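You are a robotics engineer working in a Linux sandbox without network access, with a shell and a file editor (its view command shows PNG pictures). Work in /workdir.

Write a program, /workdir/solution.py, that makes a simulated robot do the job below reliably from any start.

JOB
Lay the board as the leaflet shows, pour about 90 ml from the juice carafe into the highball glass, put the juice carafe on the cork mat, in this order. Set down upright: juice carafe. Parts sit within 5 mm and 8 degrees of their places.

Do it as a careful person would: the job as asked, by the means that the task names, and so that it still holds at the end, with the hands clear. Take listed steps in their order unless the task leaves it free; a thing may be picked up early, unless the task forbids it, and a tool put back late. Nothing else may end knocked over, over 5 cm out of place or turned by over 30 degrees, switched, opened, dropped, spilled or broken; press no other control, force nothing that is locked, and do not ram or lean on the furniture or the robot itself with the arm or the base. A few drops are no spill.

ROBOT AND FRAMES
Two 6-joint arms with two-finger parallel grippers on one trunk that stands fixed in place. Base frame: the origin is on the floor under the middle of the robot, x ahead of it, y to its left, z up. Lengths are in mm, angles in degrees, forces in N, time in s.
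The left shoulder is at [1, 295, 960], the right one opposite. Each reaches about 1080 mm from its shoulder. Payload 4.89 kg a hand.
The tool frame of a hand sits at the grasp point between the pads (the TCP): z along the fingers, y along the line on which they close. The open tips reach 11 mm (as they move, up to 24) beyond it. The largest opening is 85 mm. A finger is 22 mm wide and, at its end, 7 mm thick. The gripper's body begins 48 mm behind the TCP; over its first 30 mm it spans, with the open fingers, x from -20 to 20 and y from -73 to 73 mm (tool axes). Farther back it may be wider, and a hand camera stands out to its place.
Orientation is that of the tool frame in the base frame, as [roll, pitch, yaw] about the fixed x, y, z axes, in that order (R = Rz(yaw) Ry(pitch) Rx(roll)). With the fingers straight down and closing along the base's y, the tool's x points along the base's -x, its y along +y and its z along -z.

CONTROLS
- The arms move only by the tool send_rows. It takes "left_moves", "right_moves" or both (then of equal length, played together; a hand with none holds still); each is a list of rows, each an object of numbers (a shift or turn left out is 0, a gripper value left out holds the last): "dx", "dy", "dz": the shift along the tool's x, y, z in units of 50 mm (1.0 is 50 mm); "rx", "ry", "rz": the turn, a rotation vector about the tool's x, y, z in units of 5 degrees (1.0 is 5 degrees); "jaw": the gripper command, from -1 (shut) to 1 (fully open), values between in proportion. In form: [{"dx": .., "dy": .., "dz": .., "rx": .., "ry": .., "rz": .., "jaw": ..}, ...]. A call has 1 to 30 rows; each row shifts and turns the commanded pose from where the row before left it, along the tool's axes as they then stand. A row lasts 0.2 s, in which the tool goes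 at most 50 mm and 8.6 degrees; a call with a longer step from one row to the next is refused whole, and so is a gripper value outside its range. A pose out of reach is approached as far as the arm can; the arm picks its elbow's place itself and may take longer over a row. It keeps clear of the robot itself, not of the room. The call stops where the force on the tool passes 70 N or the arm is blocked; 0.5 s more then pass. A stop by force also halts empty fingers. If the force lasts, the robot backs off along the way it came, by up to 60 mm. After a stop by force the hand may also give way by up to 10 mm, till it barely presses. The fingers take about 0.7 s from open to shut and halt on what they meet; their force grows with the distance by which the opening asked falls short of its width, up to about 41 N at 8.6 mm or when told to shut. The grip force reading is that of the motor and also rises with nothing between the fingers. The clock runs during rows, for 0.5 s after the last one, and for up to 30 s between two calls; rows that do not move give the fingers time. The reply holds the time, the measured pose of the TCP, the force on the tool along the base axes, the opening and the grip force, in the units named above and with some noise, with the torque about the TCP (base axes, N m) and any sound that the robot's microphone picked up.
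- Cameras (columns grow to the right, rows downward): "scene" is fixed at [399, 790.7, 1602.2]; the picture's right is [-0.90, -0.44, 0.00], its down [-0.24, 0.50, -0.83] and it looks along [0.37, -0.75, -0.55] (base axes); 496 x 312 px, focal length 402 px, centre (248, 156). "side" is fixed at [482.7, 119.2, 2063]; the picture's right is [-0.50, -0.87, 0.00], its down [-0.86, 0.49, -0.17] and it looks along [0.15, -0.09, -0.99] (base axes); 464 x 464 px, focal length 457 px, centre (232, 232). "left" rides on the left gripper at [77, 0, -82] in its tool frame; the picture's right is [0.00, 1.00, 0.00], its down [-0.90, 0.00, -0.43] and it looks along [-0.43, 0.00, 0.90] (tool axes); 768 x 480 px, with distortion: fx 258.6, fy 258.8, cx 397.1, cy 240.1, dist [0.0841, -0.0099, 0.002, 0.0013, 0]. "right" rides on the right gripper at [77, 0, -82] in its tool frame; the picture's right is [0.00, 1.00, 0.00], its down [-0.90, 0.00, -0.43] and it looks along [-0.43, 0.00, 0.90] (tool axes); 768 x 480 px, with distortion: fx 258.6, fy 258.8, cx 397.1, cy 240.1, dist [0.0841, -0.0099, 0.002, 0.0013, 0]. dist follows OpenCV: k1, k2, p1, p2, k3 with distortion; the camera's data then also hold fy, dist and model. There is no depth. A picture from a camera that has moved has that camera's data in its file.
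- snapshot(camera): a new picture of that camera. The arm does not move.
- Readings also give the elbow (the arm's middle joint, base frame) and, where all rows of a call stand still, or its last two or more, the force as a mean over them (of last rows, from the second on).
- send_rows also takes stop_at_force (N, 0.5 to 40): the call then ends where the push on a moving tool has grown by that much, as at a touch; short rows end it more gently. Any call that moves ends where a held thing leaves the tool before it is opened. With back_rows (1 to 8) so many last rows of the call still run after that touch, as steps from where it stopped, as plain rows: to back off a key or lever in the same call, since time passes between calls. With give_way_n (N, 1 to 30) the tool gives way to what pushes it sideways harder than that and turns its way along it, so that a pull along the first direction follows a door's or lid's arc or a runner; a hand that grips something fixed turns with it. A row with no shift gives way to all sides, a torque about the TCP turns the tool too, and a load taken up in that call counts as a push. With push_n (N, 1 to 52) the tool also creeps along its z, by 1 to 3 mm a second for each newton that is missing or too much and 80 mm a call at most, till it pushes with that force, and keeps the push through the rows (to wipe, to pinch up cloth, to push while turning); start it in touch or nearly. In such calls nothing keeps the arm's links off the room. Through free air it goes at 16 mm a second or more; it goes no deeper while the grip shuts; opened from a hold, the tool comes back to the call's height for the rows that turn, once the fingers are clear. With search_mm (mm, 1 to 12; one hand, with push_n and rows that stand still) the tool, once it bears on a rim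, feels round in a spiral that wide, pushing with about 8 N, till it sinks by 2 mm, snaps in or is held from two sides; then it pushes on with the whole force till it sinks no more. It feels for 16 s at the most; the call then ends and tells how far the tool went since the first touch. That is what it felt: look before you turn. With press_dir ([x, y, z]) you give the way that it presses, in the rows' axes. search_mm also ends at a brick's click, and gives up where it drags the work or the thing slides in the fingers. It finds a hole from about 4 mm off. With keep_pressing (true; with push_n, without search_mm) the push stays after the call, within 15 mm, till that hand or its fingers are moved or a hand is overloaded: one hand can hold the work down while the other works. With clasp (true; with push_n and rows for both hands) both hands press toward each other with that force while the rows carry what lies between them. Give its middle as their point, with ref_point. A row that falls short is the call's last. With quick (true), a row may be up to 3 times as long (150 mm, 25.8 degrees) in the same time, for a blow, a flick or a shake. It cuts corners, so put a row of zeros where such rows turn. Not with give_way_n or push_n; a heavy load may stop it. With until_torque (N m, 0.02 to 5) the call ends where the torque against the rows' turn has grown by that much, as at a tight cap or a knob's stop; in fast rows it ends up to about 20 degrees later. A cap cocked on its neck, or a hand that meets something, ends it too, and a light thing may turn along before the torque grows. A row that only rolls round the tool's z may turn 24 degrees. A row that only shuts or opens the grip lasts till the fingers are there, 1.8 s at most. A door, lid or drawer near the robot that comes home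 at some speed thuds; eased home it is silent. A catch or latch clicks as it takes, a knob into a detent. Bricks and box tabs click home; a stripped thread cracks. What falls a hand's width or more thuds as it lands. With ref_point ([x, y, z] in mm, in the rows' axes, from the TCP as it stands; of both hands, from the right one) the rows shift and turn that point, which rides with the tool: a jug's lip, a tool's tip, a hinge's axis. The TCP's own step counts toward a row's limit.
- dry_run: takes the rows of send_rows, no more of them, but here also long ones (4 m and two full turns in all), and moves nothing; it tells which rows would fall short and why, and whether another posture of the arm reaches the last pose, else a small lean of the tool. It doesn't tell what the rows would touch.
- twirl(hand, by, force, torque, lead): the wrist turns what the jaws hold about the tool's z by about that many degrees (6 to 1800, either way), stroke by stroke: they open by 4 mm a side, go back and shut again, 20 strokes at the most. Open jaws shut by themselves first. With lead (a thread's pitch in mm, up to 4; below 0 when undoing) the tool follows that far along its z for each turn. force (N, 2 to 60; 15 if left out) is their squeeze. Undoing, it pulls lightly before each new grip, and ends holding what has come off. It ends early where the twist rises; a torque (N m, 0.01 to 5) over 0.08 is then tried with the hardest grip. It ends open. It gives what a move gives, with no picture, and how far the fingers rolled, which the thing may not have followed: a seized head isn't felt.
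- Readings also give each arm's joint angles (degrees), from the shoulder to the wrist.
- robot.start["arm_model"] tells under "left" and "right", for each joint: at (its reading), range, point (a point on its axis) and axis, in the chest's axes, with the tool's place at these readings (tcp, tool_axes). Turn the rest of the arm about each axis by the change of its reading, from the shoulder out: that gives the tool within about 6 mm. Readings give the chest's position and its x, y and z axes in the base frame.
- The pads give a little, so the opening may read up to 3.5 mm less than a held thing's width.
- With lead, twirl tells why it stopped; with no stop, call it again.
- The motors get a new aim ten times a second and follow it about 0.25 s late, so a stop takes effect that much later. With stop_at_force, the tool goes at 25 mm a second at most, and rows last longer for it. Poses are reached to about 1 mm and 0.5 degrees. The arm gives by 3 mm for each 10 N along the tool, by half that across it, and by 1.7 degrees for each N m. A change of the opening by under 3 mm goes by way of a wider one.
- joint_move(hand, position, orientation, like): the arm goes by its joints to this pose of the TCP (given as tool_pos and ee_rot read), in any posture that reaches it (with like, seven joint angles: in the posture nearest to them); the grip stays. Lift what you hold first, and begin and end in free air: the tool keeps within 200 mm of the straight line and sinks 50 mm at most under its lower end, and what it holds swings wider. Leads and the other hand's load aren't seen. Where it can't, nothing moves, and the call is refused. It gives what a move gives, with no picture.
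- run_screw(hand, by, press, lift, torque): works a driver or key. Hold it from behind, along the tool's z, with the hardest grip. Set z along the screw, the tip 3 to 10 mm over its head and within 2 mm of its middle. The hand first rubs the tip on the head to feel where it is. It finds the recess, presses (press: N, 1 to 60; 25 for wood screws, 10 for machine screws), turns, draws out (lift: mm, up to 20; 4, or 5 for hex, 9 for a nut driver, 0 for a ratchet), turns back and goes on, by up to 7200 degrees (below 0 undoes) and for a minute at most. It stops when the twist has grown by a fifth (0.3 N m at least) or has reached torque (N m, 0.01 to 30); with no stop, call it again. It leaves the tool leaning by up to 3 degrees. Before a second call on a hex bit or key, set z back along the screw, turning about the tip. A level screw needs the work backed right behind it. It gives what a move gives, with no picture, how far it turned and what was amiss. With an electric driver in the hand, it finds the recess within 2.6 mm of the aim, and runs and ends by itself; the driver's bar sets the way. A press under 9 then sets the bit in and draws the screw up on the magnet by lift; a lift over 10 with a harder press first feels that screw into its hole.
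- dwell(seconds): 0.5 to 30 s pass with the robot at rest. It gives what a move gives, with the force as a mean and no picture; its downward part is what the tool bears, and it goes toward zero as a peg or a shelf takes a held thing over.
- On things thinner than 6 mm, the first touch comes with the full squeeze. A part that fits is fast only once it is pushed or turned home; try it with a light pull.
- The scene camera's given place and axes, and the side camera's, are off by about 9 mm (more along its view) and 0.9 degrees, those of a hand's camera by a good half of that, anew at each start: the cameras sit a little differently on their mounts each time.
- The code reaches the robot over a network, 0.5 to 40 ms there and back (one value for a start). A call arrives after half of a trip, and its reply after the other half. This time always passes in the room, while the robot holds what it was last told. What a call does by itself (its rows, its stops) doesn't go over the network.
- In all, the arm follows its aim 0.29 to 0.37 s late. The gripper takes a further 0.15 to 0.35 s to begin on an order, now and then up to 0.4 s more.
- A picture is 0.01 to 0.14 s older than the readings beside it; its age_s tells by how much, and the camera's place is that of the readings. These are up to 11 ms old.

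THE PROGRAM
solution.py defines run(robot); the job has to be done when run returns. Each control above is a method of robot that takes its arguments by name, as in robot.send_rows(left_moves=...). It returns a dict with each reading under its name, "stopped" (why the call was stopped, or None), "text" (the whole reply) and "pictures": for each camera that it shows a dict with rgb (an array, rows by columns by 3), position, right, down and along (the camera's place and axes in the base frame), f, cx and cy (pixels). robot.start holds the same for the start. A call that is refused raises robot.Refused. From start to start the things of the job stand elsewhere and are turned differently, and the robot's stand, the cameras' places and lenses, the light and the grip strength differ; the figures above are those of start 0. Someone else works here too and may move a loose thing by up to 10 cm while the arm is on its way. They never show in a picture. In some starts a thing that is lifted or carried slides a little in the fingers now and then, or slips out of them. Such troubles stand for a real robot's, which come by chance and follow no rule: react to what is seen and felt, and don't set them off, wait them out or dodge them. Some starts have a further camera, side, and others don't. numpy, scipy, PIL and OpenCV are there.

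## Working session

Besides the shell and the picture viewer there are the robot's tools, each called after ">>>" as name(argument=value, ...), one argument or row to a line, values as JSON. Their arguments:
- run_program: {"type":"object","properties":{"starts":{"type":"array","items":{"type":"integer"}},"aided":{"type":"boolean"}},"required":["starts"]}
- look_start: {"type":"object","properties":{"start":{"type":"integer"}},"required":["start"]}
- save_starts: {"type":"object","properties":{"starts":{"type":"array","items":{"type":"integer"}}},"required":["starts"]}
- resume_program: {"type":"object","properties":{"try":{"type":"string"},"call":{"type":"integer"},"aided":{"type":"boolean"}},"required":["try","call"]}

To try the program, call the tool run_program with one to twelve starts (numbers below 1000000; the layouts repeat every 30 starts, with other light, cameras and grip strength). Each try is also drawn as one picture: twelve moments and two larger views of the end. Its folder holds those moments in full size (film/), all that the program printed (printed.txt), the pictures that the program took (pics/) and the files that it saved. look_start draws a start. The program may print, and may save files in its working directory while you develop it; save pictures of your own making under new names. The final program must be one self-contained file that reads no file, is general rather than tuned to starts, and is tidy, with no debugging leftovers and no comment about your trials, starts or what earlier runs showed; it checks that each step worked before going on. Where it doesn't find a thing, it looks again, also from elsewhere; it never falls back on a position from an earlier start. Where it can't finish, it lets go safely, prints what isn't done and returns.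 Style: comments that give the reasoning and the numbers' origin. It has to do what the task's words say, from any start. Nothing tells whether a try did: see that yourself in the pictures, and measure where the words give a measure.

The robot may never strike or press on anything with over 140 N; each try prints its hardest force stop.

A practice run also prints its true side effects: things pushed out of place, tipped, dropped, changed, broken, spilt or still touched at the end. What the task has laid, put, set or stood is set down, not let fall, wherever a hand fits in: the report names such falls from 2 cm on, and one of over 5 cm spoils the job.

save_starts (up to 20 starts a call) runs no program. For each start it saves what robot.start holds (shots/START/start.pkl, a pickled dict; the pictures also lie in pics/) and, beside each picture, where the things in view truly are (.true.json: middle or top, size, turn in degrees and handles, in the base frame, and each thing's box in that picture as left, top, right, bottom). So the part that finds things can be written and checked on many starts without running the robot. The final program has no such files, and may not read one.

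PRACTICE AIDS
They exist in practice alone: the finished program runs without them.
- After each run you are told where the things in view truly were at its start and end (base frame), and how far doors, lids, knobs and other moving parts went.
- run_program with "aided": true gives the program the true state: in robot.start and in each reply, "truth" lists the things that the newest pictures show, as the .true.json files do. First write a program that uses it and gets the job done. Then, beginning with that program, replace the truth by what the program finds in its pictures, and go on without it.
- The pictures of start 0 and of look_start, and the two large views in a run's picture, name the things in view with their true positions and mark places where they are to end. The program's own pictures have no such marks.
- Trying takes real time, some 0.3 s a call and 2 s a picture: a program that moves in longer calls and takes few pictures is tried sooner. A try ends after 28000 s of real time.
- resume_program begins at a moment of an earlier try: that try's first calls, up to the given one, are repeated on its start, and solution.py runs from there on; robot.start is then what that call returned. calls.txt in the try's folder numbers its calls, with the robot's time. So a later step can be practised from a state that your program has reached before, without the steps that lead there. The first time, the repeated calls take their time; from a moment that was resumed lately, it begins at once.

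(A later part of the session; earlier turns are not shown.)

```bash
cd /workdir; cat dev/parts/8_job*
```

```text
# ---------------------------------------------------------------- the job

STEPS = {                        # in their order: the thing that is handled, and what is asked
    "glass": ("glass", "the highball glass into its recess"),
    "ice": ("cube", "the ice cubes into the glass"),
    "wedge": ("wedge", "the orange wedge onto the rim"),
    "ramekin": ("ramekin", "the ramekin into its recess"),
    "straw": ("straw", "the straw into the groove"),
    "juice": ("carafe", "90 ml of juice into the glass"),
    "carafe": ("carafe", "the carafe onto the cork mat"),
}
PATIENCE = 14                    # parts of a step, failed or not, that one thing may take

LIP_SHORT, LIP_OVER = 19.0, 14.0     # the lip pours from here, short of the glass's axis and over its rim
# The carafe's tilt against the level of the juice that stays in it.
TILTS, LEVELS = (79.6, 74.6, 69.6, 58.6), (28.0, 45.0, 61.0, 92.0)
ML_PER_MM = np.pi * CARAFE_BORE ** 2 / 1000


def pouring(mouth, tilt):
    """The carafe at a tilt; mouth is the middle of the glass's rim, x the way the juice goes.

    Till the juice nears the lip, the carafe keeps higher and farther back, clear of the glass."""
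    early = max(56.0 - tilt, 0.0)
    lip = shift(-LIP_SHORT - early ** 2 / 55, 0, LIP_OVER + min(1.2 * early, 40.0))
    return mouth @ lip @ turn("y", tilt) @ shift(-SPOUT, 0, -ROUND["carafe"][1])


def cost_of(plans):
    return min((plan.cost for plan in plans if plan), default=np.inf)


class Job:
    def __init__(self, robot):
        self.arms = Arms(robot)
        self.room = Room(self.arms)
        self.eyes = Eyes(self.room)
        self.planner = Planner(self.room)
        self.setbacks = (Failed, robot.Refused)
        self.taken, self.foreseen, self.cup_moved = {}, set(), False
        self.full_level, self.poured, self.extra_tilt = None, 0.0, 0.0

    # ---- where things belong

    def places(self, kind):
        """What the thing goes on, and the poses there that are equally right."""
        around = [turn("z", yaw) for yaw in range(0, 360, 180 if kind in ("wedge", "straw") else 15)]
        base = self.room.the({"cube": "glass", "wedge": "glass", "carafe": "mat"}.get(kind, "board"))
        if kind == "wedge":
            place = on_rim(base, yaw_of(self.room.the("board").pose) + 180)
        else:
            # The fingers do not fit into the glass: a cube is let go 10 mm into its mouth.
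            place = base.pose @ shift(*{"glass": (*GLASS_SEAT, SEAT), "ramekin": (*RAMEKIN_SEAT, SEAT),
                                        "straw": (*GROOVE, SEAT + STRAW_R), "carafe": (0, 0, MAT[2]),
                                        "cube": (0, 0, ROUND["glass"][1] - 10)}[kind])
        return base, [place @ each for each in around]

    def in_place(self, thing):
        pose, place = thing.pose, self.places(thing.kind)[1][0]
        askew = abs(wrapped(yaw_of(pose) - yaw_of(place), 180)) * (thing.kind not in ROUND)
        return thing.in_hand is None and length(pose[:3, 3] - place[:3, 3]) < 4.0 and askew < 6.0

    def done(self, step):
        if step == "ice":
            return self.eyes.expected["cube"] == 0
        if step == "juice":
            return self.poured > POUR_ML - 7
        try:
            return self.in_place(self.room.the(step))
        except Failed:
            return False

    def destination(self, thing):
        if thing.in_hand is None and posture(thing.kind, thing.pose) == "lying wedge":
            return self.to_other_hand(thing)
        if thing.kind == "carafe" and not self.done("juice"):
            return self.over_glass(thing)
        base, goals = self.places(thing.kind)
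        return self.planner.onto(thing, goals, [base])

    # ---- taking and letting go

    def grip(self, hand):
        """The hand's grip as it is now, after whatever slides were seen."""
        return self.taken[hand]._replace(pose=np.linalg.inv(self.room.held[hand].in_hand))

    def has_swung(self, hand):
        return length(turn_of(self.room.held[hand].in_hand @ self.taken[hand].pose)) > 1.0

    def holding(self, hand, hold):
        opening = self.arms.opening(hand)
        return max(hold.width - 3.5, hold.squeeze + 0.8) < opening < hold.width + 2.1

    def check_load(self, hand):
        """Take a picture, and see from it how the load sits: it may have slid in the fingers."""
        view, kind = self.eyes.snap(hand), self.room.held[hand].kind
        if not self.holding(hand, self.taken[hand].hold):
            raise Failed(f"the {kind} left the fingers")
        # A cube has room to spare in the glass's mouth; the straw cannot slide and still be held.
        pivot = self.taken[hand].hold.height * UP
        if kind not in ("cube", "straw") and not self.eyes.sees_load(hand, view, pivot):
            print(f"The {kind} does not show well in the fingers.")
        return view

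    def take(self, hand, thing, grip, tool):
        """Feel the way in to the tool's pose and shut the fingers; back out if either fails."""
        arms = self.arms
        if arms.feel(hand, tool, 5.0, 3.0) and length(between(arms.pose(hand), tool)[:3, 3]) > 2.5:
            why = f"the fingers met something on their way round the {thing.kind}"
        else:
            arms.jaws(hand, grip.hold.squeeze)
            arms.rest(hand, 1)
            if self.holding(hand, grip.hold):
                self.room.held[hand], self.taken[hand], self.extra_tilt = thing, grip, 0.0
                thing.in_hand = np.linalg.inv(grip.pose)
                return
            why = f"the fingers shut to {arms.opening(hand):.0f} mm, which is not the {thing.kind}"
            arms.jaws(hand, grip.hold.before)
        arms.move(hand, [backed(tool)], GENTLE)
        raise Failed(why)

    def let_go(self, hand, back=STAND_OFF):
        thing, self.room.held[hand] = self.room.held[hand], None
        thing.pose, thing.in_hand = self.arms.pose(hand) @ thing.in_hand, None
        self.arms.jaws(hand, self.taken[hand].hold.after)
        self.arms.move(hand, [backed(self.arms.aim[hand], back)], GENTLE)

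    def pick(self, thing, plan):
        arms, room, eyes, hand, hold = self.arms, self.room, self.eyes, plan.hand, plan.grip.hold
        room.park(other(hand))
        arms.jaws(hand, hold.before)
        room.go(hand, backed(thing.pose @ plan.symmetry @ plan.grip.pose))
        eyes.confirm(thing, hand, [eyes.snap(hand)])
        tool = thing.pose @ plan.symmetry @ plan.grip.pose
        if self.planner.reaching(hand, thing, thing.pose, tool, hold)[0] == np.inf:
            raise Failed(f"the {thing.kind} lies otherwise than the grip was chosen for")
        arms.move(hand, [backed(tool, STAND_OFF - 10)], GENTLE)
        try:
            self.take(hand, thing, plan.grip, tool)
        except Failed:
            eyes.search(thing, hand)
            raise
        arms.move(hand, [raised(arms.aim[hand], hold.lift)], (7.0, 3.0))

    def choose(self, hand, destination):
        """The goal of the destination that suits the hand best, with the grip that it has."""
        thing, grip, here = self.room.held[hand], self.grip(hand), self.arms.aim[hand]
        options = [(cost + steps_between(here, goal @ grip.pose, QUICK) / 80, goal)
                   for cost, goal in destination(hand, grip)]
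        for _, goal in cheapest(options, 8):
            if self.room.route(hand, here, raised(goal @ grip.pose, grip.hold.lift), grip.hold.width, thing):
                return goal
        return None

    def carry_over(self, hand, goal):
        self.room.go(hand, raised(goal @ self.grip(hand).pose, self.taken[hand].hold.lift))
        return self.check_load(hand)

    def set_aside(self, hand, spot=None):
        """Stand what the hand holds on the bare counter; failing that, lay it there as it hangs."""
        arms, thing, hold = self.arms, self.room.held[hand], self.taken[hand].hold
        if spot is None:
            hanging = spin(turn_of(arms.aim[hand] @ thing.in_hand))
            proper = turn("x", -WEDGE_LYING * (hold is HOLDS["lying wedge"]))
            for attitude in (proper, hanging):
                spots = self.planner.free_spots(thing, attitude, arms.aim[hand][:2, 3], 5)
                if spot is None and spots:
                    spot = self.choose(hand, self.planner.onto(thing, spots))
        if spot is None:
            raise Failed(f"there is no free spot for the {thing.kind}")
        self.carry_over(hand, spot)
        tool = spot @ self.grip(hand).pose
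        arms.move(hand, [raised(tool, min(hold.lift, 20))], GENTLE)
        arms.feel(hand, raised(tool, -12))
        self.let_go(hand)
        thing.pose = spot
        self.eyes.confirm(thing, hand, [self.eyes.snap(hand)])

    def lower(self, hand, goal):
        """Lower the load onto its place; if it lands on an edge, try a little to each side."""
        arms, thing = self.arms, self.room.held[hand]
        # How far over its place a thing can first touch, and how high it may be let go: with the
        # straw the fingertips meet the board first, and with a wedge that has rolled, the rim.
        edge, slack = {"wedge": (NOTCH, 10.0), "cube": (10.0, 3.0), "straw": (10.0, 14.0),
                       "carafe": (6.0, 8.0)}.get(thing.kind, (BOARD[2] - SEAT, 4.0))
        sides = ([(x, 0, 0) for x in (2.5, -2.5, 5, -5)] if thing.kind == "wedge"
                 else [*ring(2.2, 0, 6), *ring(4.4, 0, 10)])
        for aside in [(0, 0, 0), *sides]:
            tool = goal @ shift(*aside) @ self.grip(hand).pose
            arms.move(hand, [raised(tool, edge + 12)], GENTLE)
            touched = arms.feel(hand, raised(tool, 0 if thing.kind == "cube" else -12))
            self.check_load(hand)
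            height = (arms.pose(hand) @ thing.in_hand)[2, 3] - goal[2, 3]
            if height < slack and (touched or thing.kind == "cube"):
                return
            arms.move(hand, [raised(tool, edge + 12)], GENTLE)
            if not touched:
                break
        arms.move(hand, [raised(tool, self.taken[hand].hold.lift)], GENTLE)
        self.set_aside(hand)        # to be seen and taken afresh
        raise Failed(f"the {thing.kind} ended {height:.0f} mm over its place")

    def put(self, hand):
        """Set what the hand holds on its place, and see that it is there."""
        room, eyes, thing = self.room, self.eyes, self.room.held[hand]
        base, goal = self.places(thing.kind)[0], self.choose(hand, self.destination(thing))
        if goal is None:
            return self.set_aside(hand)
        on_base = between(base.pose, goal)
        eyes.confirm(base, hand, [self.carry_over(hand, goal)])
        if not self.planner.onto(thing, [base.pose @ on_base], [base])(hand, self.grip(hand)):
            raise Failed(f"the {thing.kind} has shifted in the fingers")
        self.lower(hand, base.pose @ on_base)
        self.let_go(hand)
        thing.pose = base.pose @ on_base
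        if thing.kind == "cube":    # it was let go inside the mouth, and cannot jam in the glass
            room.things.remove(thing)
            eyes.expected["cube"] -= 1
        eyes.confirm(base if thing.kind == "cube" else thing, hand, [eyes.snap(hand)])

    # ---- a wedge that lies on its side

    def to_other_hand(self, thing):
        """The destination that holds a lying wedge up for the other hand to take by its peel."""
        def destination(hand, grip):
            inward = -np.sign(self.arms.base[hand][1])
            tools = [placed(x, -inward * y, COUNTER + z, inward * yaw) @ leaning((lean, 0), 0)
                     for x, y, z, yaw, lean in product((480, 580), (-40, 40), (200,), (70, 90), (40, 55))]
            costs = self.planner.in_and_out(hand, tools, grip.hold.after, 0, (), self.room.besides(thing))
            goals = [tool @ np.linalg.inv(grip.pose) for tool in tools]
            takers = self.takers(other(hand), thing)
            options = [(cost + self.receiving(other(hand), takers, goal, tool)[0], raised(goal, -grip.hold.lift))
                       for cost, goal, tool in zip(costs, goals, tools)]
            return [option for option in options if option[0] < np.inf]
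        return destination

    def takers(self, hand, thing):
        """The grips by the peel with which this hand can seat the wedge, each with that cost."""
        base, goals = self.places("wedge")
        onto = self.planner.onto(thing, goals, [base])
        return [Grip(grip.hold, symmetry @ grip.pose, grip.cost + cost) for grip in grips_of("wedge")
                for cost, _ in cheapest(onto(hand, grip), 1) for symmetry, _ in symmetries("wedge")]

    def receiving(self, hand, grips, wedge, giver):
        """The cost and the grip with which the hand best takes the wedge from the giving tool."""
        if not grips:
            return np.inf, None
        tools = [wedge @ grip.pose for grip in grips]
        opening = HOLDS["wedge"].before
        gaps = self.room.gap_between_arms(hand, tools, opening, giver, HOLDS["lying wedge"].after)
        costs = self.planner.in_and_out(hand, tools, opening, 0, (), self.room.besides(self.room.the("wedge")))
        costs = np.where(gaps > 3, costs + [grip.cost for grip in grips], np.inf)
        return costs.min(), grips[costs.argmin()]

    def hand_over(self, giver):
        arms, room, taker, thing = self.arms, self.room, other(giver), self.room.held[giver]
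        room.park(taker)
        goal = self.choose(giver, self.to_other_hand(thing))
        if goal is None:
            return self.set_aside(giver)
        self.carry_over(giver, goal)
        wedge = arms.pose(giver) @ thing.in_hand
        cost, grip = self.receiving(taker, self.takers(taker, thing), wedge, arms.aim[giver])
        if cost == np.inf:
            raise Failed("the wedge has shifted out of the other hand's reach")
        tool = wedge @ grip.pose
        arms.jaws(taker, grip.hold.before)
        room.go(taker, backed(tool))
        arms.move(taker, [backed(tool, 30)], GENTLE)
        self.take(taker, thing, grip, tool)
        room.held[giver] = None
        arms.jaws(giver, 76)
        for hand in (giver, taker):
            arms.move(hand, [backed(arms.aim[hand], 50)], GENTLE)
        room.park(giver)

    # ---- pouring

    def over_glass(self, thing):
        """The destination that stands the carafe beside the glass, where it can tip to pour."""
        glass, away = self.room.the("glass"), yaw_of(self.room.the("board").pose) + 180
        # The carafe keeps 70 degrees or more from the wedge's side of the rim.
        mouths = [placed(*glass.pose[:3, 3] + ROUND["glass"][1] * UP, away + off) for off in range(-110, 111, 10)]
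        mat, on_mat = self.places("carafe")

        def destination(hand, grip):
            # The hand leans back from the spout; its camera then sees the juice from under the rim.
            if grip.pose[0, 2] < 0.2 or grip.pose[0, 0] > 0:
                return []
            load = Thing("carafe", thing.pose, np.linalg.inv(grip.pose))
            costs = np.max([self.room.crowding(hand, [pouring(mouth, tilt) @ grip.pose for mouth in mouths],
                                               grip.hold.width, load, [glass], self.room.besides(thing))
                            for tilt in (0, 25, 50, 65, 80)], 0)
            onward = min([TIGHT] + [cost for cost, _ in self.planner.onto(thing, on_mat, [mat])(hand, grip)])
            return [(cost + onward, raised(pouring(mouth, 0), -grip.hold.lift))
                    for cost, mouth in zip(costs, mouths) if cost < np.inf]
        return destination

    def gauge(self, hand, mouth):
        """Hold the carafe plumb, and tell from its level how much has been poured.

        Glare or the red glass behind it can spoil a reading, so it is read from three sides."""
        arms, carafe, levels = self.arms, self.room.held[hand], []
        for yaw in (0, 18, -18, 0, 36, -36, 0):
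            tool = pouring(mouth, 0) @ turn("z", yaw) @ self.grip(hand).pose
            free = yaw == 0 or self.room.crowding(hand, tool, arms.opening(hand), carafe)[0] < 0.6
            if free and len(levels) < 3:
                arms.move(hand, [tool], GENTLE, upright=True)
                arms.rest(hand, 4)
                view = self.check_load(hand).of_load()
                pose = arms.pose(hand) @ carafe.in_hand
                if pose[2, 2] > cos(2.0):       # else the picture only showed that it has swung
                    levels += filter(None, [juice_level(pose, view)])
        if not levels:
            raise Failed("the level of the juice does not show")
        self.full_level = self.full_level or np.median(levels)
        self.poured = (self.full_level - np.median(levels)) * ML_PER_MM

    def tilt_for(self, poured):
        return np.interp(self.full_level - poured / ML_PER_MM, LEVELS, TILTS)

    def tip(self, hand, mouth, first, second, step):
        """Tip the carafe about its lip from one tilt to another, by so many degrees a row."""
        def tools(tilts):
            return [pouring(mouth, tilt) @ self.grip(hand).pose for tilt in tilts]

        self.arms.move(hand, tools([first]), GENTLE, upright=first == 0)
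        tilts = np.linspace(first, second, int(abs(second - first) / step) + 2)[1:]
        why = self.arms.follow(hand, tools(tilts))
        if why:
            self.arms.move(hand, tools((40, 20, 0)), GENTLE)
            raise Failed(f"the pour was stopped: {why}")

    def pour(self, hand):
        """Tip the carafe until no more than the juice that is to stay can stay in it."""
        glass = self.room.the("glass")
        goal = self.choose(hand, self.over_glass(self.room.held[hand]))
        if goal is not None:        # the carafe hides the glass, but not the board that holds it
            self.eyes.confirm(self.room.the("board"), hand, [self.carry_over(hand, goal)])
        # A carafe that has swung, or slid till it hangs by its rim, is set down and taken afresh.
        by_rim = self.grip(hand).pose[2, 3] > ROUND["carafe"][1] - 14
        if goal is None or by_rim or self.has_swung(hand):
            return self.set_aside(hand)
        mouth = placed(*glass.pose[:3, 3] + ROUND["glass"][1] * UP, yaw_of(goal))
        self.gauge(hand, mouth)
        if not self.done("juice"):
            dry = self.tilt_for(self.poured) - 6.5      # up to here none runs out
            self.tip(hand, mouth, 0, dry, 3.0)
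            self.check_load(hand)
            # A swing is seen only to 3 degrees, and what is poured too much cannot be taken back.
            last = self.tilt_for(POUR_ML) + (-3.0 if self.has_swung(hand) else self.extra_tilt)
            self.tip(hand, mouth, dry, last, 0.45)
            self.arms.rest(hand, 15)
            self.tip(hand, mouth, last, 0, 3.0)
            self.gauge(hand, mouth)
            self.extra_tilt += min(self.tilt_for(POUR_ML) - self.tilt_for(self.poured), 2.0)
        print(f"Poured {self.poured:.0f} ml.")

    # ---- the steps in their order

    def relay(self, thing, plan):
        self.pick(thing, plan)
        self.set_aside(plan.hand, plan.goal)

    def nudge(self, thing):
        for _, hand, start, end in cheapest(self.planner.nudges(thing), 1):
            self.room.park(other(hand))
            self.arms.jaws(hand, 0)
            self.room.go(hand, backed(start))
            if not self.arms.feel(hand, start, 5.0, 3.0):
                self.arms.feel(hand, end, 4.0, 3.0)
            self.arms.move(hand, [backed(self.arms.aim[hand])], GENTLE)

    def make_way(self, thing, kinds, hindrance):
        """Move a neighbour of the thing or its place, if that lowers a cost enough; say if so."""
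        room, now = self.room, hindrance()
        ends = np.vstack([thing.surface(), apply(self.places(thing.kind)[1][0], SURFACE[thing.kind])])
        for neighbour in room.besides(thing) if now > TIGHT else []:
            if neighbour.kind not in kinds or neighbour.distance(ends).min() > 120:
                continue
            if self.cup_moved if neighbour.kind == "cup" else self.in_place(neighbour):
                continue
            room.things.remove(neighbour)
            hinders = hindrance() + 1.0 < now
            room.things.append(neighbour)
            aside = hinders and self.planner.out_of_the_way(neighbour, hindrance)
            if cost_of([aside]) + 0.5 < now:
                self.pick(neighbour, aside)
                self.cup_moved |= neighbour.kind == "cup"
                self.set_aside(aside.hand, aside.goal)
                return True
        return False

    def fetch_forward(self, thing):
        """Free a thing or move it to a better spot now, if the garnished glass would box it in."""
        room, planner, glass = self.room, self.planner, self.room.the("glass")
        self.make_way(thing, ["cup"], lambda: cost_of(planner.takes(thing, thing.pose)))
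        now, glass.pose = glass.pose, self.places("glass")[1][0]
        garnish = [Thing("wedge", self.places("wedge")[1][0])] * (thing.kind not in ("cube", "wedge"))
        room.things += garnish
        later = cost_of(planner.takes(thing, thing.pose))
        spots = later > TIGHT and planner.waiting_spots(thing, self.destination(thing))
        room.things, glass.pose = [each for each in room.things if each not in garnish], now
        plan = spots and planner.halfway(thing, spots)
        if cost_of([plan]) + 1.0 < later:
            self.relay(thing, plan)

    def fetch(self, kind):
        """Pick up a thing of that kind; if no grip takes it to its place, first make that possible."""
        planner = self.planner
        for thing in sorted(self.room.all(kind), key=lambda thing: length(thing.pose[:2, 3])):
            destination = self.destination(thing)
            plan = planner.direct(thing, thing.pose, destination)
            if cost_of([plan]) < TIGHT:
                return self.pick(thing, plan)

        def taking():
            return cost_of(planner.takes(thing, thing.pose))

        def whole_way():
            return cost_of([planner.direct(thing, thing.pose, destination)])

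        if self.make_way(thing, HOLDS, taking) or self.make_way(thing, HOLDS, whole_way):
            return None
        spots = taking() < np.inf and planner.waiting_spots(thing, destination)
        halfway = spots and planner.halfway(thing, spots)
        if cost_of([halfway]) + 1.5 < cost_of([plan]):
            return self.relay(thing, halfway)
        if plan is None:
            if kind not in ROUND:
                self.nudge(thing)
            self.eyes.search(thing)
            raise Failed(f"no grip took the {kind} from where it lay")
        return self.pick(thing, plan)

    def advance(self, step):
        """Do the next part of a step."""
        kind = STEPS[step][0]
        for hand, load in self.room.held.items():
            if load and load.kind != kind:
                return self.set_aside(hand)
            if load and self.taken[hand].hold is HOLDS["lying wedge"]:
                return self.hand_over(hand)
            if load:
                return self.pour(hand) if step == "juice" else self.put(hand)
        for thing in list(self.room.things) if step == "glass" else []:
            if thing.kind in ("cube", "wedge", "ramekin", "straw", "carafe") and thing not in self.foreseen:
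                self.fetch_forward(thing)
                self.foreseen.add(thing)
        return self.fetch(kind)

    def catch_up(self):
        """Notice a load that has slipped out, and find whatever is missing."""
        for hand, load in self.room.held.items():
            if load and not self.holding(hand, self.taken[hand].hold):
                self.let_go(hand, back=0)
                self.eyes.search(load, hand)
                # Ice that fell from over the glass's mouth and lies nowhere around it is inside.
                if load.kind == "cube" and "cube" in self.eyes.missing():
                    self.eyes.expected["cube"] -= apart(load.pose, self.room.the("glass").pose) < 25
        if self.eyes.missing():
            for hand in filter(self.room.held.get, HANDS):
                self.set_aside(hand)
            self.eyes.survey()

    def work(self):
        """Go on with the first step that is not done, until all are or one has taken too long."""
        tries, step, reviewed = Counter(), "glass", set()
        while tries[step] < PATIENCE * (2 if step in ("ice", "juice") else 1):
            tries[step] += 1
            try:
                self.catch_up()
                step = next((step for step in STEPS if not self.done(step)), None)
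                # The laid board is looked over once before the pour and once at the end.
                if step in ("juice", None) and step not in reviewed:
                    reviewed.add(step)
                    self.eyes.review(self.room.the("glass"))
                elif step:
                    self.advance(step)
                else:
                    return
            except self.setbacks as why:
                print(f"Once more: {why}.")
                self.arms.rest(HANDS[0], 4)
            except Lost as why:
                print(f"Giving up: {why}.")
                return

    def finish(self):
        """Set down what is still held, clear the hands away, and say what is left undone."""
        for hand in sorted(HANDS, key=lambda hand: not self.room.held[hand]):
            with suppress(*self.setbacks):
                if self.room.held[hand]:
                    self.set_aside(hand)
            with suppress(*self.setbacks):
                if self.room.held[hand]:        # no way to a free spot: onto what is under it
                    self.arms.feel(hand, raised(self.arms.aim[hand], -250), step=4.0)
                    self.let_go(hand)
                self.room.park(hand)
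        undone = [text for step, (_, text) in STEPS.items() if not self.done(step)]
        print("Not done: " + "; ".join(undone) + "." if undone else "All steps are done.")


def run(robot):
    job = Job(robot)
    try:
        job.work()
    finally:
        job.finish()
```

```bash
cd /workdir; cat dev/parts/6_eyes* dev/parts/2_things*
```

```text
# ---------------------------------------------------------------- looking

# Yaw of the tool, its lean away from the camera's side, and its height over the counter. Turns,
# leans and heights must all differ to pin down a camera; the lowest clears the carafe by 75 mm.
SURVEY = ((0, 12, 300), (80, -10, 260), (160, 0, 235), (30, 20, 235), (-70, 10, 280), (0, 0, 260))

# The least score that counts as a sighting, in the order of search: what is found hides what
# stands behind it from the searches that follow. Bare marble and look-alikes score less.
LEAST_SCORE = {"leaflet": 0.4, "carafe": 0.42, "glass": 0.37, "tumbler": 0.3, "board": 0.5, "pan": 0.35,
               "mat": 0.55, "ramekin": 0.48, "cup": 0.22, "wedge": 0.34, "straw": 0.36, "rest": 0.45,
               "cube": 0.18}
# The same for one close picture of a thing at the place where it should be.
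CLOSE_SCORE = {"carafe": 0.22, "glass": 0.25, "board": 0.34, "mat": 0.5, "ramekin": 0.5, "cup": 0.35,
               "wedge": 0.46, "straw": 0.46, "cube": 0.16}
BYSTANDERS = ("leaflet", "tumbler", "pan", "cup", "rest")       # the job can do without these


def surroundings(thing):
    """Points of the counter around a thing, out to beyond the 100 mm that it may be moved."""
    return np.vstack([ring(radius, COUNTER, 12, thing.pose[:2, 3]) for radius in (50, 130)])


class Eyes:
    """Takes the pictures and keeps the room's things up to date."""

    def __init__(self, room):
        self.room, self.arms = room, room.arms
        pictures = self.arms.read["pictures"]
        self.cameras = {name: Camera(picture, self.arms.pose(name) if name in HANDS else None)
                        for name, picture in pictures.items()}
        self.calibrated, self.expected = False, {"cube": CUBES}
        views = [View(self.cameras[name], pictures[name]) for name in pictures]
        area = work_area(views)
        room.mind_edge(*front_edge(views, area.mean(0)))
        self.area = area[np.min([length(area - base) for base in self.arms.base.values()], 0) < REACH]

    def snap(self, hand):
        """A picture from the hand, once it has come to rest."""
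        self.arms.rest(hand, 1)
        picture = self.arms.robot.snapshot(camera=hand)["pictures"][hand]
        return View(self.cameras[hand], picture, self.arms.pose(hand), self.arms.opening(hand),
                    self.room.held[hand])

    def sight(self, hand, poses, points):
        """How well each point would show from each pose of the hand: 0 if not, 1 from 300 mm."""
        camera, load = self.cameras[hand], self.room.held[hand]
        eyes = poses @ camera.on_tool @ camera.mount()
        away = points - eyes[:, None, :3, 3]
        free = cv2.erode(camera.past_fingers(self.arms.opening(hand)), disc(12))
        shown = sample(free, camera.pixels(away @ eyes[:, :3, :3]))
        if load:
            shown *= [~Thing(load.kind, pose @ load.in_hand).hides(points, eye[:3, 3])
                      for pose, eye in zip(poses, eyes)]
        return shown * np.minimum(300 * -away[..., 2] / length(away) ** 2, 1.0) ** 2

    def sweep(self, area, turned=0.0):
        """Pictures that together show all of the area several times."""
        views, unseen = [], np.exp(-(length(area - area.mean(0)) / 450) ** 2)   # most in the middle
        spots = level_grid(area.min(0)[:2] - 100, area.max(0)[:2] + 100, COUNTER, 50.0).reshape(-1, 3)
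        for hand in HANDS:
            self.room.park(other(hand))
            self.arms.jaws(hand, WIDE_OPEN)
            # Each arm sees to its own side, and stays short of the leaflet's top edge.
            ours, theirs = [length(area - self.arms.base[h]) for h in (hand, other(hand))]
            share = np.clip(1 + (theirs - ours) / 300, 0.1, 1.0)
            near = spots[(length(spots - self.arms.base[hand]) < 760) & (spots[:, 0] > 250)]
            for yaw, lean, height in SURVEY:
                attitude = turn("z", turned + yaw * (1 if hand == "left" else -1)) @ leaning((lean, 0), 0)
                poses = np.array([shift(*spot + height * UP) @ attitude for spot in near])
                poses = poses[(self.room.crowding(hand, poses, WIDE_OPEN) < 0.2)
                              & (self.room.gap_between_arms(hand, poses) > 80)]
                if len(poses):
                    sights = self.sight(hand, poses, area)
                    best = (sights @ (unseen * share)).argmax()
                    unseen *= 1 - 0.9 * sights[best]
                    self.room.go(hand, poses[best])
                    views.append(self.snap(hand))
        return views

    def missing(self):
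        return [kind for kind in LEAST_SCORE if len(self.room.all(kind)) < self.expected.get(kind, 1)]

    def take_stock(self, area, views):
        """Forget what the views plainly show to be gone from the area, and find what is missing."""
        for thing in self.room.besides(None):
            if length(area[:, :2] - thing.pose[:2, 3]).min() < 50:
                close = [view for view in views if length(view.eye() - thing.pose[:3, 3]) < 400]
                sighting = fit(thing.kind, thing.pose, close, self.room.besides(thing), (0.8,))
                if sighting.seen > 0.8 and sighting.score < 0.6 * LEAST_SCORE[thing.kind]:
                    self.room.things.remove(thing)
        for kind in self.missing():
            for sighting in find(kind, area, views, self.room.besides(None)):
                new = all(apart(sighting.pose, twin.pose) > CUBE - 3 for twin in self.room.all(kind))
                if new and sighting.score > LEAST_SCORE[kind] and kind in self.missing():
                    self.room.things.append(Thing(kind, sighting.pose))

    def note_bare_marble(self, views):
        """How far each point of the area is from the counter's edge or anything dark on it."""
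        plane = level_grid(self.area.min(0)[:2], self.area.max(0)[:2], COUNTER, 10.0)
        seen, marble = cv2.split(sum(view.at(np.dstack([view.free, view.marble]), plane) for view in views))
        bare = np.pad(np.uint8(blur(marble / (seen + 0.1), 0.8) > 0.5), 1)
        cells = np.round((self.area - plane[0, 0])[:, :2] / 10).astype(int) + 1
        self.room.bare = self.area, 10 * cv2.distanceTransform(bare, cv2.DIST_L2, 5)[tuple(cells.T)]

    def look_for_faint_ice(self, views):
        """Far off or in a lamp's glare ice hardly shows, so its likeliest places get a closer look."""
        hints = find("cube", self.area, views, self.room.besides(None)) if "cube" in self.missing() else []
        for _ in range(4):
            if hints and "cube" in self.missing():
                self.review(Thing("cube", hints[0].pose))
                hints = [hint for hint in hints if apart(hint.pose, hints[0].pose) > 60]

    def survey(self):
        """Calibrate the hand cameras and find everything; look from more sides if need be."""
        views = []
        for turned in (0.0, 40.0, -40.0):
            views += self.sweep(self.area, turned)
            if not self.calibrated:
                for camera in {view.camera for view in views}:
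                    camera.balance([view.rgb for view in views if view.camera is camera])
                self.calibrated = calibrate(views, self.area) < 0.5
            if self.calibrated:
                self.take_stock(self.area, views)
                self.note_bare_marble(views)
                self.look_for_faint_ice(views)
                if not self.missing():
                    break
        self.expected.update({kind: 0 for kind in self.missing() if kind in BYSTANDERS})
        if self.missing():
            raise Lost(f"the {self.missing()[0]} was not found")

    def look_round(self, hand, points, count):
        """Close pictures of the points, each from a new side."""
        room, load, middle = self.room, self.room.held[hand], points.mean(0)
        on_tool = self.cameras[hand].on_tool
        if load:
            attitudes = [leaning(*lean_and_yaw(self.arms.aim[hand]))]
        else:
            attitudes = [leaning((lean, 0), 0) for lean in (0, 25)]
        spread = length(points - middle).max()
        # The middle of the points on a ray through the picture's free upper half.
        poses = np.array([shift(*middle) @ turn("z", yaw) @ attitude @ shift(*-apply(on_tool, far * np.array(ray)))
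                          for attitude, yaw, far, ray in product(
                              attitudes, range(0, 360, 30), (170 + spread, 250 + spread),
                              ((0, -0.15, 1), (0, -0.45, 0.9), (-0.6, -0.25, 0.75), (0.6, -0.25, 0.75)))])
        poses = poses[room.crowding(hand, poses, self.arms.opening(hand), load) < 0.1]
        eyes = (poses @ on_tool)[:, :3, 3]
        worth = self.sight(hand, poses, points).mean(1) if len(poses) else np.zeros(0)
        for thing in room.besides(None):
            if thing.distance(middle) > 35:
                worth *= [1 - thing.hides(points, eye).mean() for eye in eyes]
        sides = (eyes - middle) / length(eyes - middle)[:, None]
        worth *= np.minimum(length(sides - UP) / 0.4, 1)    # from straight above, heights and ice do not show
        views = []
        while len(views) < count and worth.max(initial=0) > 0.02:
            way = np.array([steps_between(self.arms.aim[hand], pose, QUICK) for pose in poses])
            best = (worth / (30 + way)).argmax()
            if room.route(hand, self.arms.aim[hand], poses[best], self.arms.opening(hand), load):
                room.go(hand, poses[best])
                views.append(self.snap(hand))
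                worth *= np.minimum(length(sides - sides[best]) / 0.6, 1)
            worth[best] = 0
        return views

    def sees(self, thing, views):
        """Whether the thing shows where it should be, and nowhere near there clearly better."""
        kind, others = thing.kind, self.room.besides(thing)
        score = fit(kind, thing.pose, views, others, (0.4,)).score
        rivals = [fit(kind, thing.pose, views, others), *find(kind, surroundings(thing), views, others)]
        if score < max(CLOSE_SCORE[kind], best_first(rivals)[0].score - 0.07):
            return False
        # One picture is no better than the many before it, so it corrects the pose only a little.
        thing.pose = fit(kind, thing.pose, views, others, (0.2,)).pose
        return True

    def review(self, thing, hand=None):
        """Take stock around a thing from three sides, with the nearer hand if none is named."""
        hand = hand or min(HANDS, key=lambda hand: length(self.arms.base[hand] - thing.pose[:3, 3]))
        self.room.park(other(hand))
        area, top = surroundings(thing), thing.surface()[:, 2].max()
        self.take_stock(area, self.look_round(hand, area + (top - COUNTER) * UP, 3))

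    def search(self, thing, hand=None):
        """Find a thing anew around where it was."""
        self.room.things.remove(thing)
        self.review(thing, hand)

    def confirm(self, thing, hand, views):
        """Make sure of a thing in the views. A search that has just found it counts for more."""
        trusted, thing.just_found = thing.just_found, False
        if not (self.sees(thing, views) or trusted):
            self.search(thing, hand)
            for found in self.room.all(thing.kind):
                found.just_found = apart(found.pose, thing.pose) < 3
            raise Failed(f"the {thing.kind} did not show where it had been")

    def sees_load(self, hand, view, pivot):
        """Whether the load shows in the fingers; if so, its pose there is brought up to date."""
        thing, tool = self.room.held[hand], self.arms.pose(hand)
        views, moved = [view.of_load()], in_fingers(thing.kind, tool, pivot)

        def fitted(pose, *steps):
            return fit(thing.kind, pose, views, (), steps, moved, marks_in_hand)

        before, least = tool @ thing.in_hand, 0.22 if thing.kind in WALLS else CLOSE_SCORE[thing.kind]
        slides = (0, -4) if thing.kind == "wedge" else range(0, -30, -5)
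        swings = range(-24, 25, 6) if thing.kind == "carafe" else (0,)
        rough = best_first(fitted(moved(before, slip), 1.2) for slip in product(slides, swings))
        best = best_first(fitted(s.pose, 0.6, 0.25) for s in [Sighting(0, 0, before), *rough[:4]])[0]
        if best.score > max(least, fitted(before, 0.05).score + 0.03):
            slip = between(before, best.pose)
            if thing.kind == "carafe" and length(turn_of(slip)) < 2.6:      # within the fit's own error
                slip = shift(z=slip[2, 3])
            thing.in_hand = thing.in_hand @ slip
        return best.score > least


# ---------------------------------------------------------------- the things' shapes
# A thing's frame sits under its middle, x along its length (the carafe's: toward the spout).
# The straw's sits at its centre, the wedge's on its straight edge with z toward the peel,
# and the leaflet's under its front edge with x pointing to its back.

def ring(radius, z, count=48, centre=(0.0, 0.0)):
    around = np.arange(count) * 360.0 / count
    return np.c_[radius * cos(around) + centre[0], radius * sin(around) + centre[1], z + 0 * around]


def corners(size):
    return np.array(list(product((-0.5, 0.5), (-0.5, 0.5), (0.0, 1.0)))) * size


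def block(size, frame=np.eye(4)):
    """A function that gives the distance from a box standing on the frame's origin."""
    into, half = np.linalg.inv(frame @ shift(z=size[2] / 2)), np.array(size) / 2
    return lambda points: length(np.maximum(np.abs(apply(into, points)) - half, 0))


def tube(radius, height, wall=2.0):
    """A function that gives the distance from an upright tube."""
    return lambda points: np.hypot(
        np.maximum(np.abs(length(points[..., :2]) - radius + wall / 2) - wall / 2, 0),
        np.maximum(points[..., 2] - height, 0))


BLOCKS = {                       # what is made of boxes: the size and the frame of each
    "board": [(BOARD, shift())], "mat": [(MAT, shift())], "cube": [([CUBE] * 3, shift())],
    "rest": [((*REST[:2], 8.0), shift())] + [((12.0, *REST[1:]), shift(x)) for x in (-50, 50)],
    "pan": [((5.0, *PAN[1:]), turn("z", a) @ shift(PAN[0] / 2 - 2.5)) for a in range(0, 360, 90)],
    "leaflet": [((60.0, *LEAFLET), turn("y", LEAFLET_LEAN) @ shift(30.0)),
                ((130.0, LEAFLET[0], 110.0), shift(130.0))],
}
PARTS = {                        # the convex pieces of each thing, as points on their surface
    "wedge": [np.array([(WEDGE[0] / 2 * cos(a), WEDGE[2] * sin(a) * cos(b), WEDGE[2] * sin(a) * sin(b))
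                        for a in range(0, 181, 12)
                        for b in np.linspace(WEDGE_LYING, 180 - WEDGE_LYING, 4)])],
    "straw": [np.vstack([ring(STRAW_R, x, 6)[:, ::-1]
                         for x in np.linspace(-0.5, 0.5, 11) * STRAW_LENGTH])],
    **{kind: [np.vstack([ring(radius, z, 16) for z in np.linspace(0, height, 2 + int(height // 30))])]
       for kind, (radius, height) in ROUND.items()},
    **{kind: [apply(frame, corners(size)) for size, frame in boxes] for kind, boxes in BLOCKS.items()},
}
SURFACE = {kind: np.vstack(parts) for kind, parts in PARTS.items()}
FACES = {kind: [np.unique(ConvexHull(part).equations.round(4), axis=0) for part in parts]
         for kind, parts in PARTS.items()}
SOLIDS = {
    "wedge": [block(WEDGE)],
    "straw": [block((STRAW_LENGTH, 2 * STRAW_R, 2 * STRAW_R), shift(z=-STRAW_R))],
    **{kind: [tube(*size)] for kind, size in ROUND.items()},
    **{kind: [block(*box) for box in boxes] for kind, boxes in BLOCKS.items()},
}


def resting(kind, attitude):
    """The pose at which a thing in this attitude touches level ground at height 0."""
    return raised(attitude, -apply(attitude, SURFACE[kind])[:, 2].min())


class Thing:
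    """A thing as last seen; while it is held, in_hand is its pose in the tool frame."""

    def __init__(self, kind, pose, in_hand=None):
        self.kind, self.pose, self.in_hand = kind, pose, in_hand
        self.just_found = False

    def surface(self):
        return apply(self.pose, SURFACE[self.kind])

    def local(self, points):
        return apply(np.linalg.inv(self.pose), points)

    def distance(self, points):
        return np.min([solid(self.local(points)) for solid in SOLIDS[self.kind]], 0)

    def hides(self, points, eye, beyond=0.0):
        """Whether it is in the line from the eye to each point, or within that much beyond."""
        eye, hidden = self.local(eye), np.zeros(len(points), bool)
        far = length(self.local(points) - eye)
        ways = (self.local(points) - eye) / far[:, None]
        for part, faces in zip(PARTS[self.kind], FACES[self.kind]):
            middle = part.mean(0) - eye
            close = middle @ middle - (ways @ middle) ** 2 < (length(part - part.mean(0)).max() + 4) ** 2
            closing = ways[close] @ faces[:, :3].T + 1e-9
            at = (2.0 - faces[:, :3] @ eye - faces[:, 3]) / closing      # each face, 2 mm farther out
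            enters = np.where(closing < 0, at, 0).max(1)
            leaves = np.where(closing > 0, at, np.inf).min(1)
            hidden[close] |= enters < np.minimum(leaves, far[close] + beyond)
        return hidden
```

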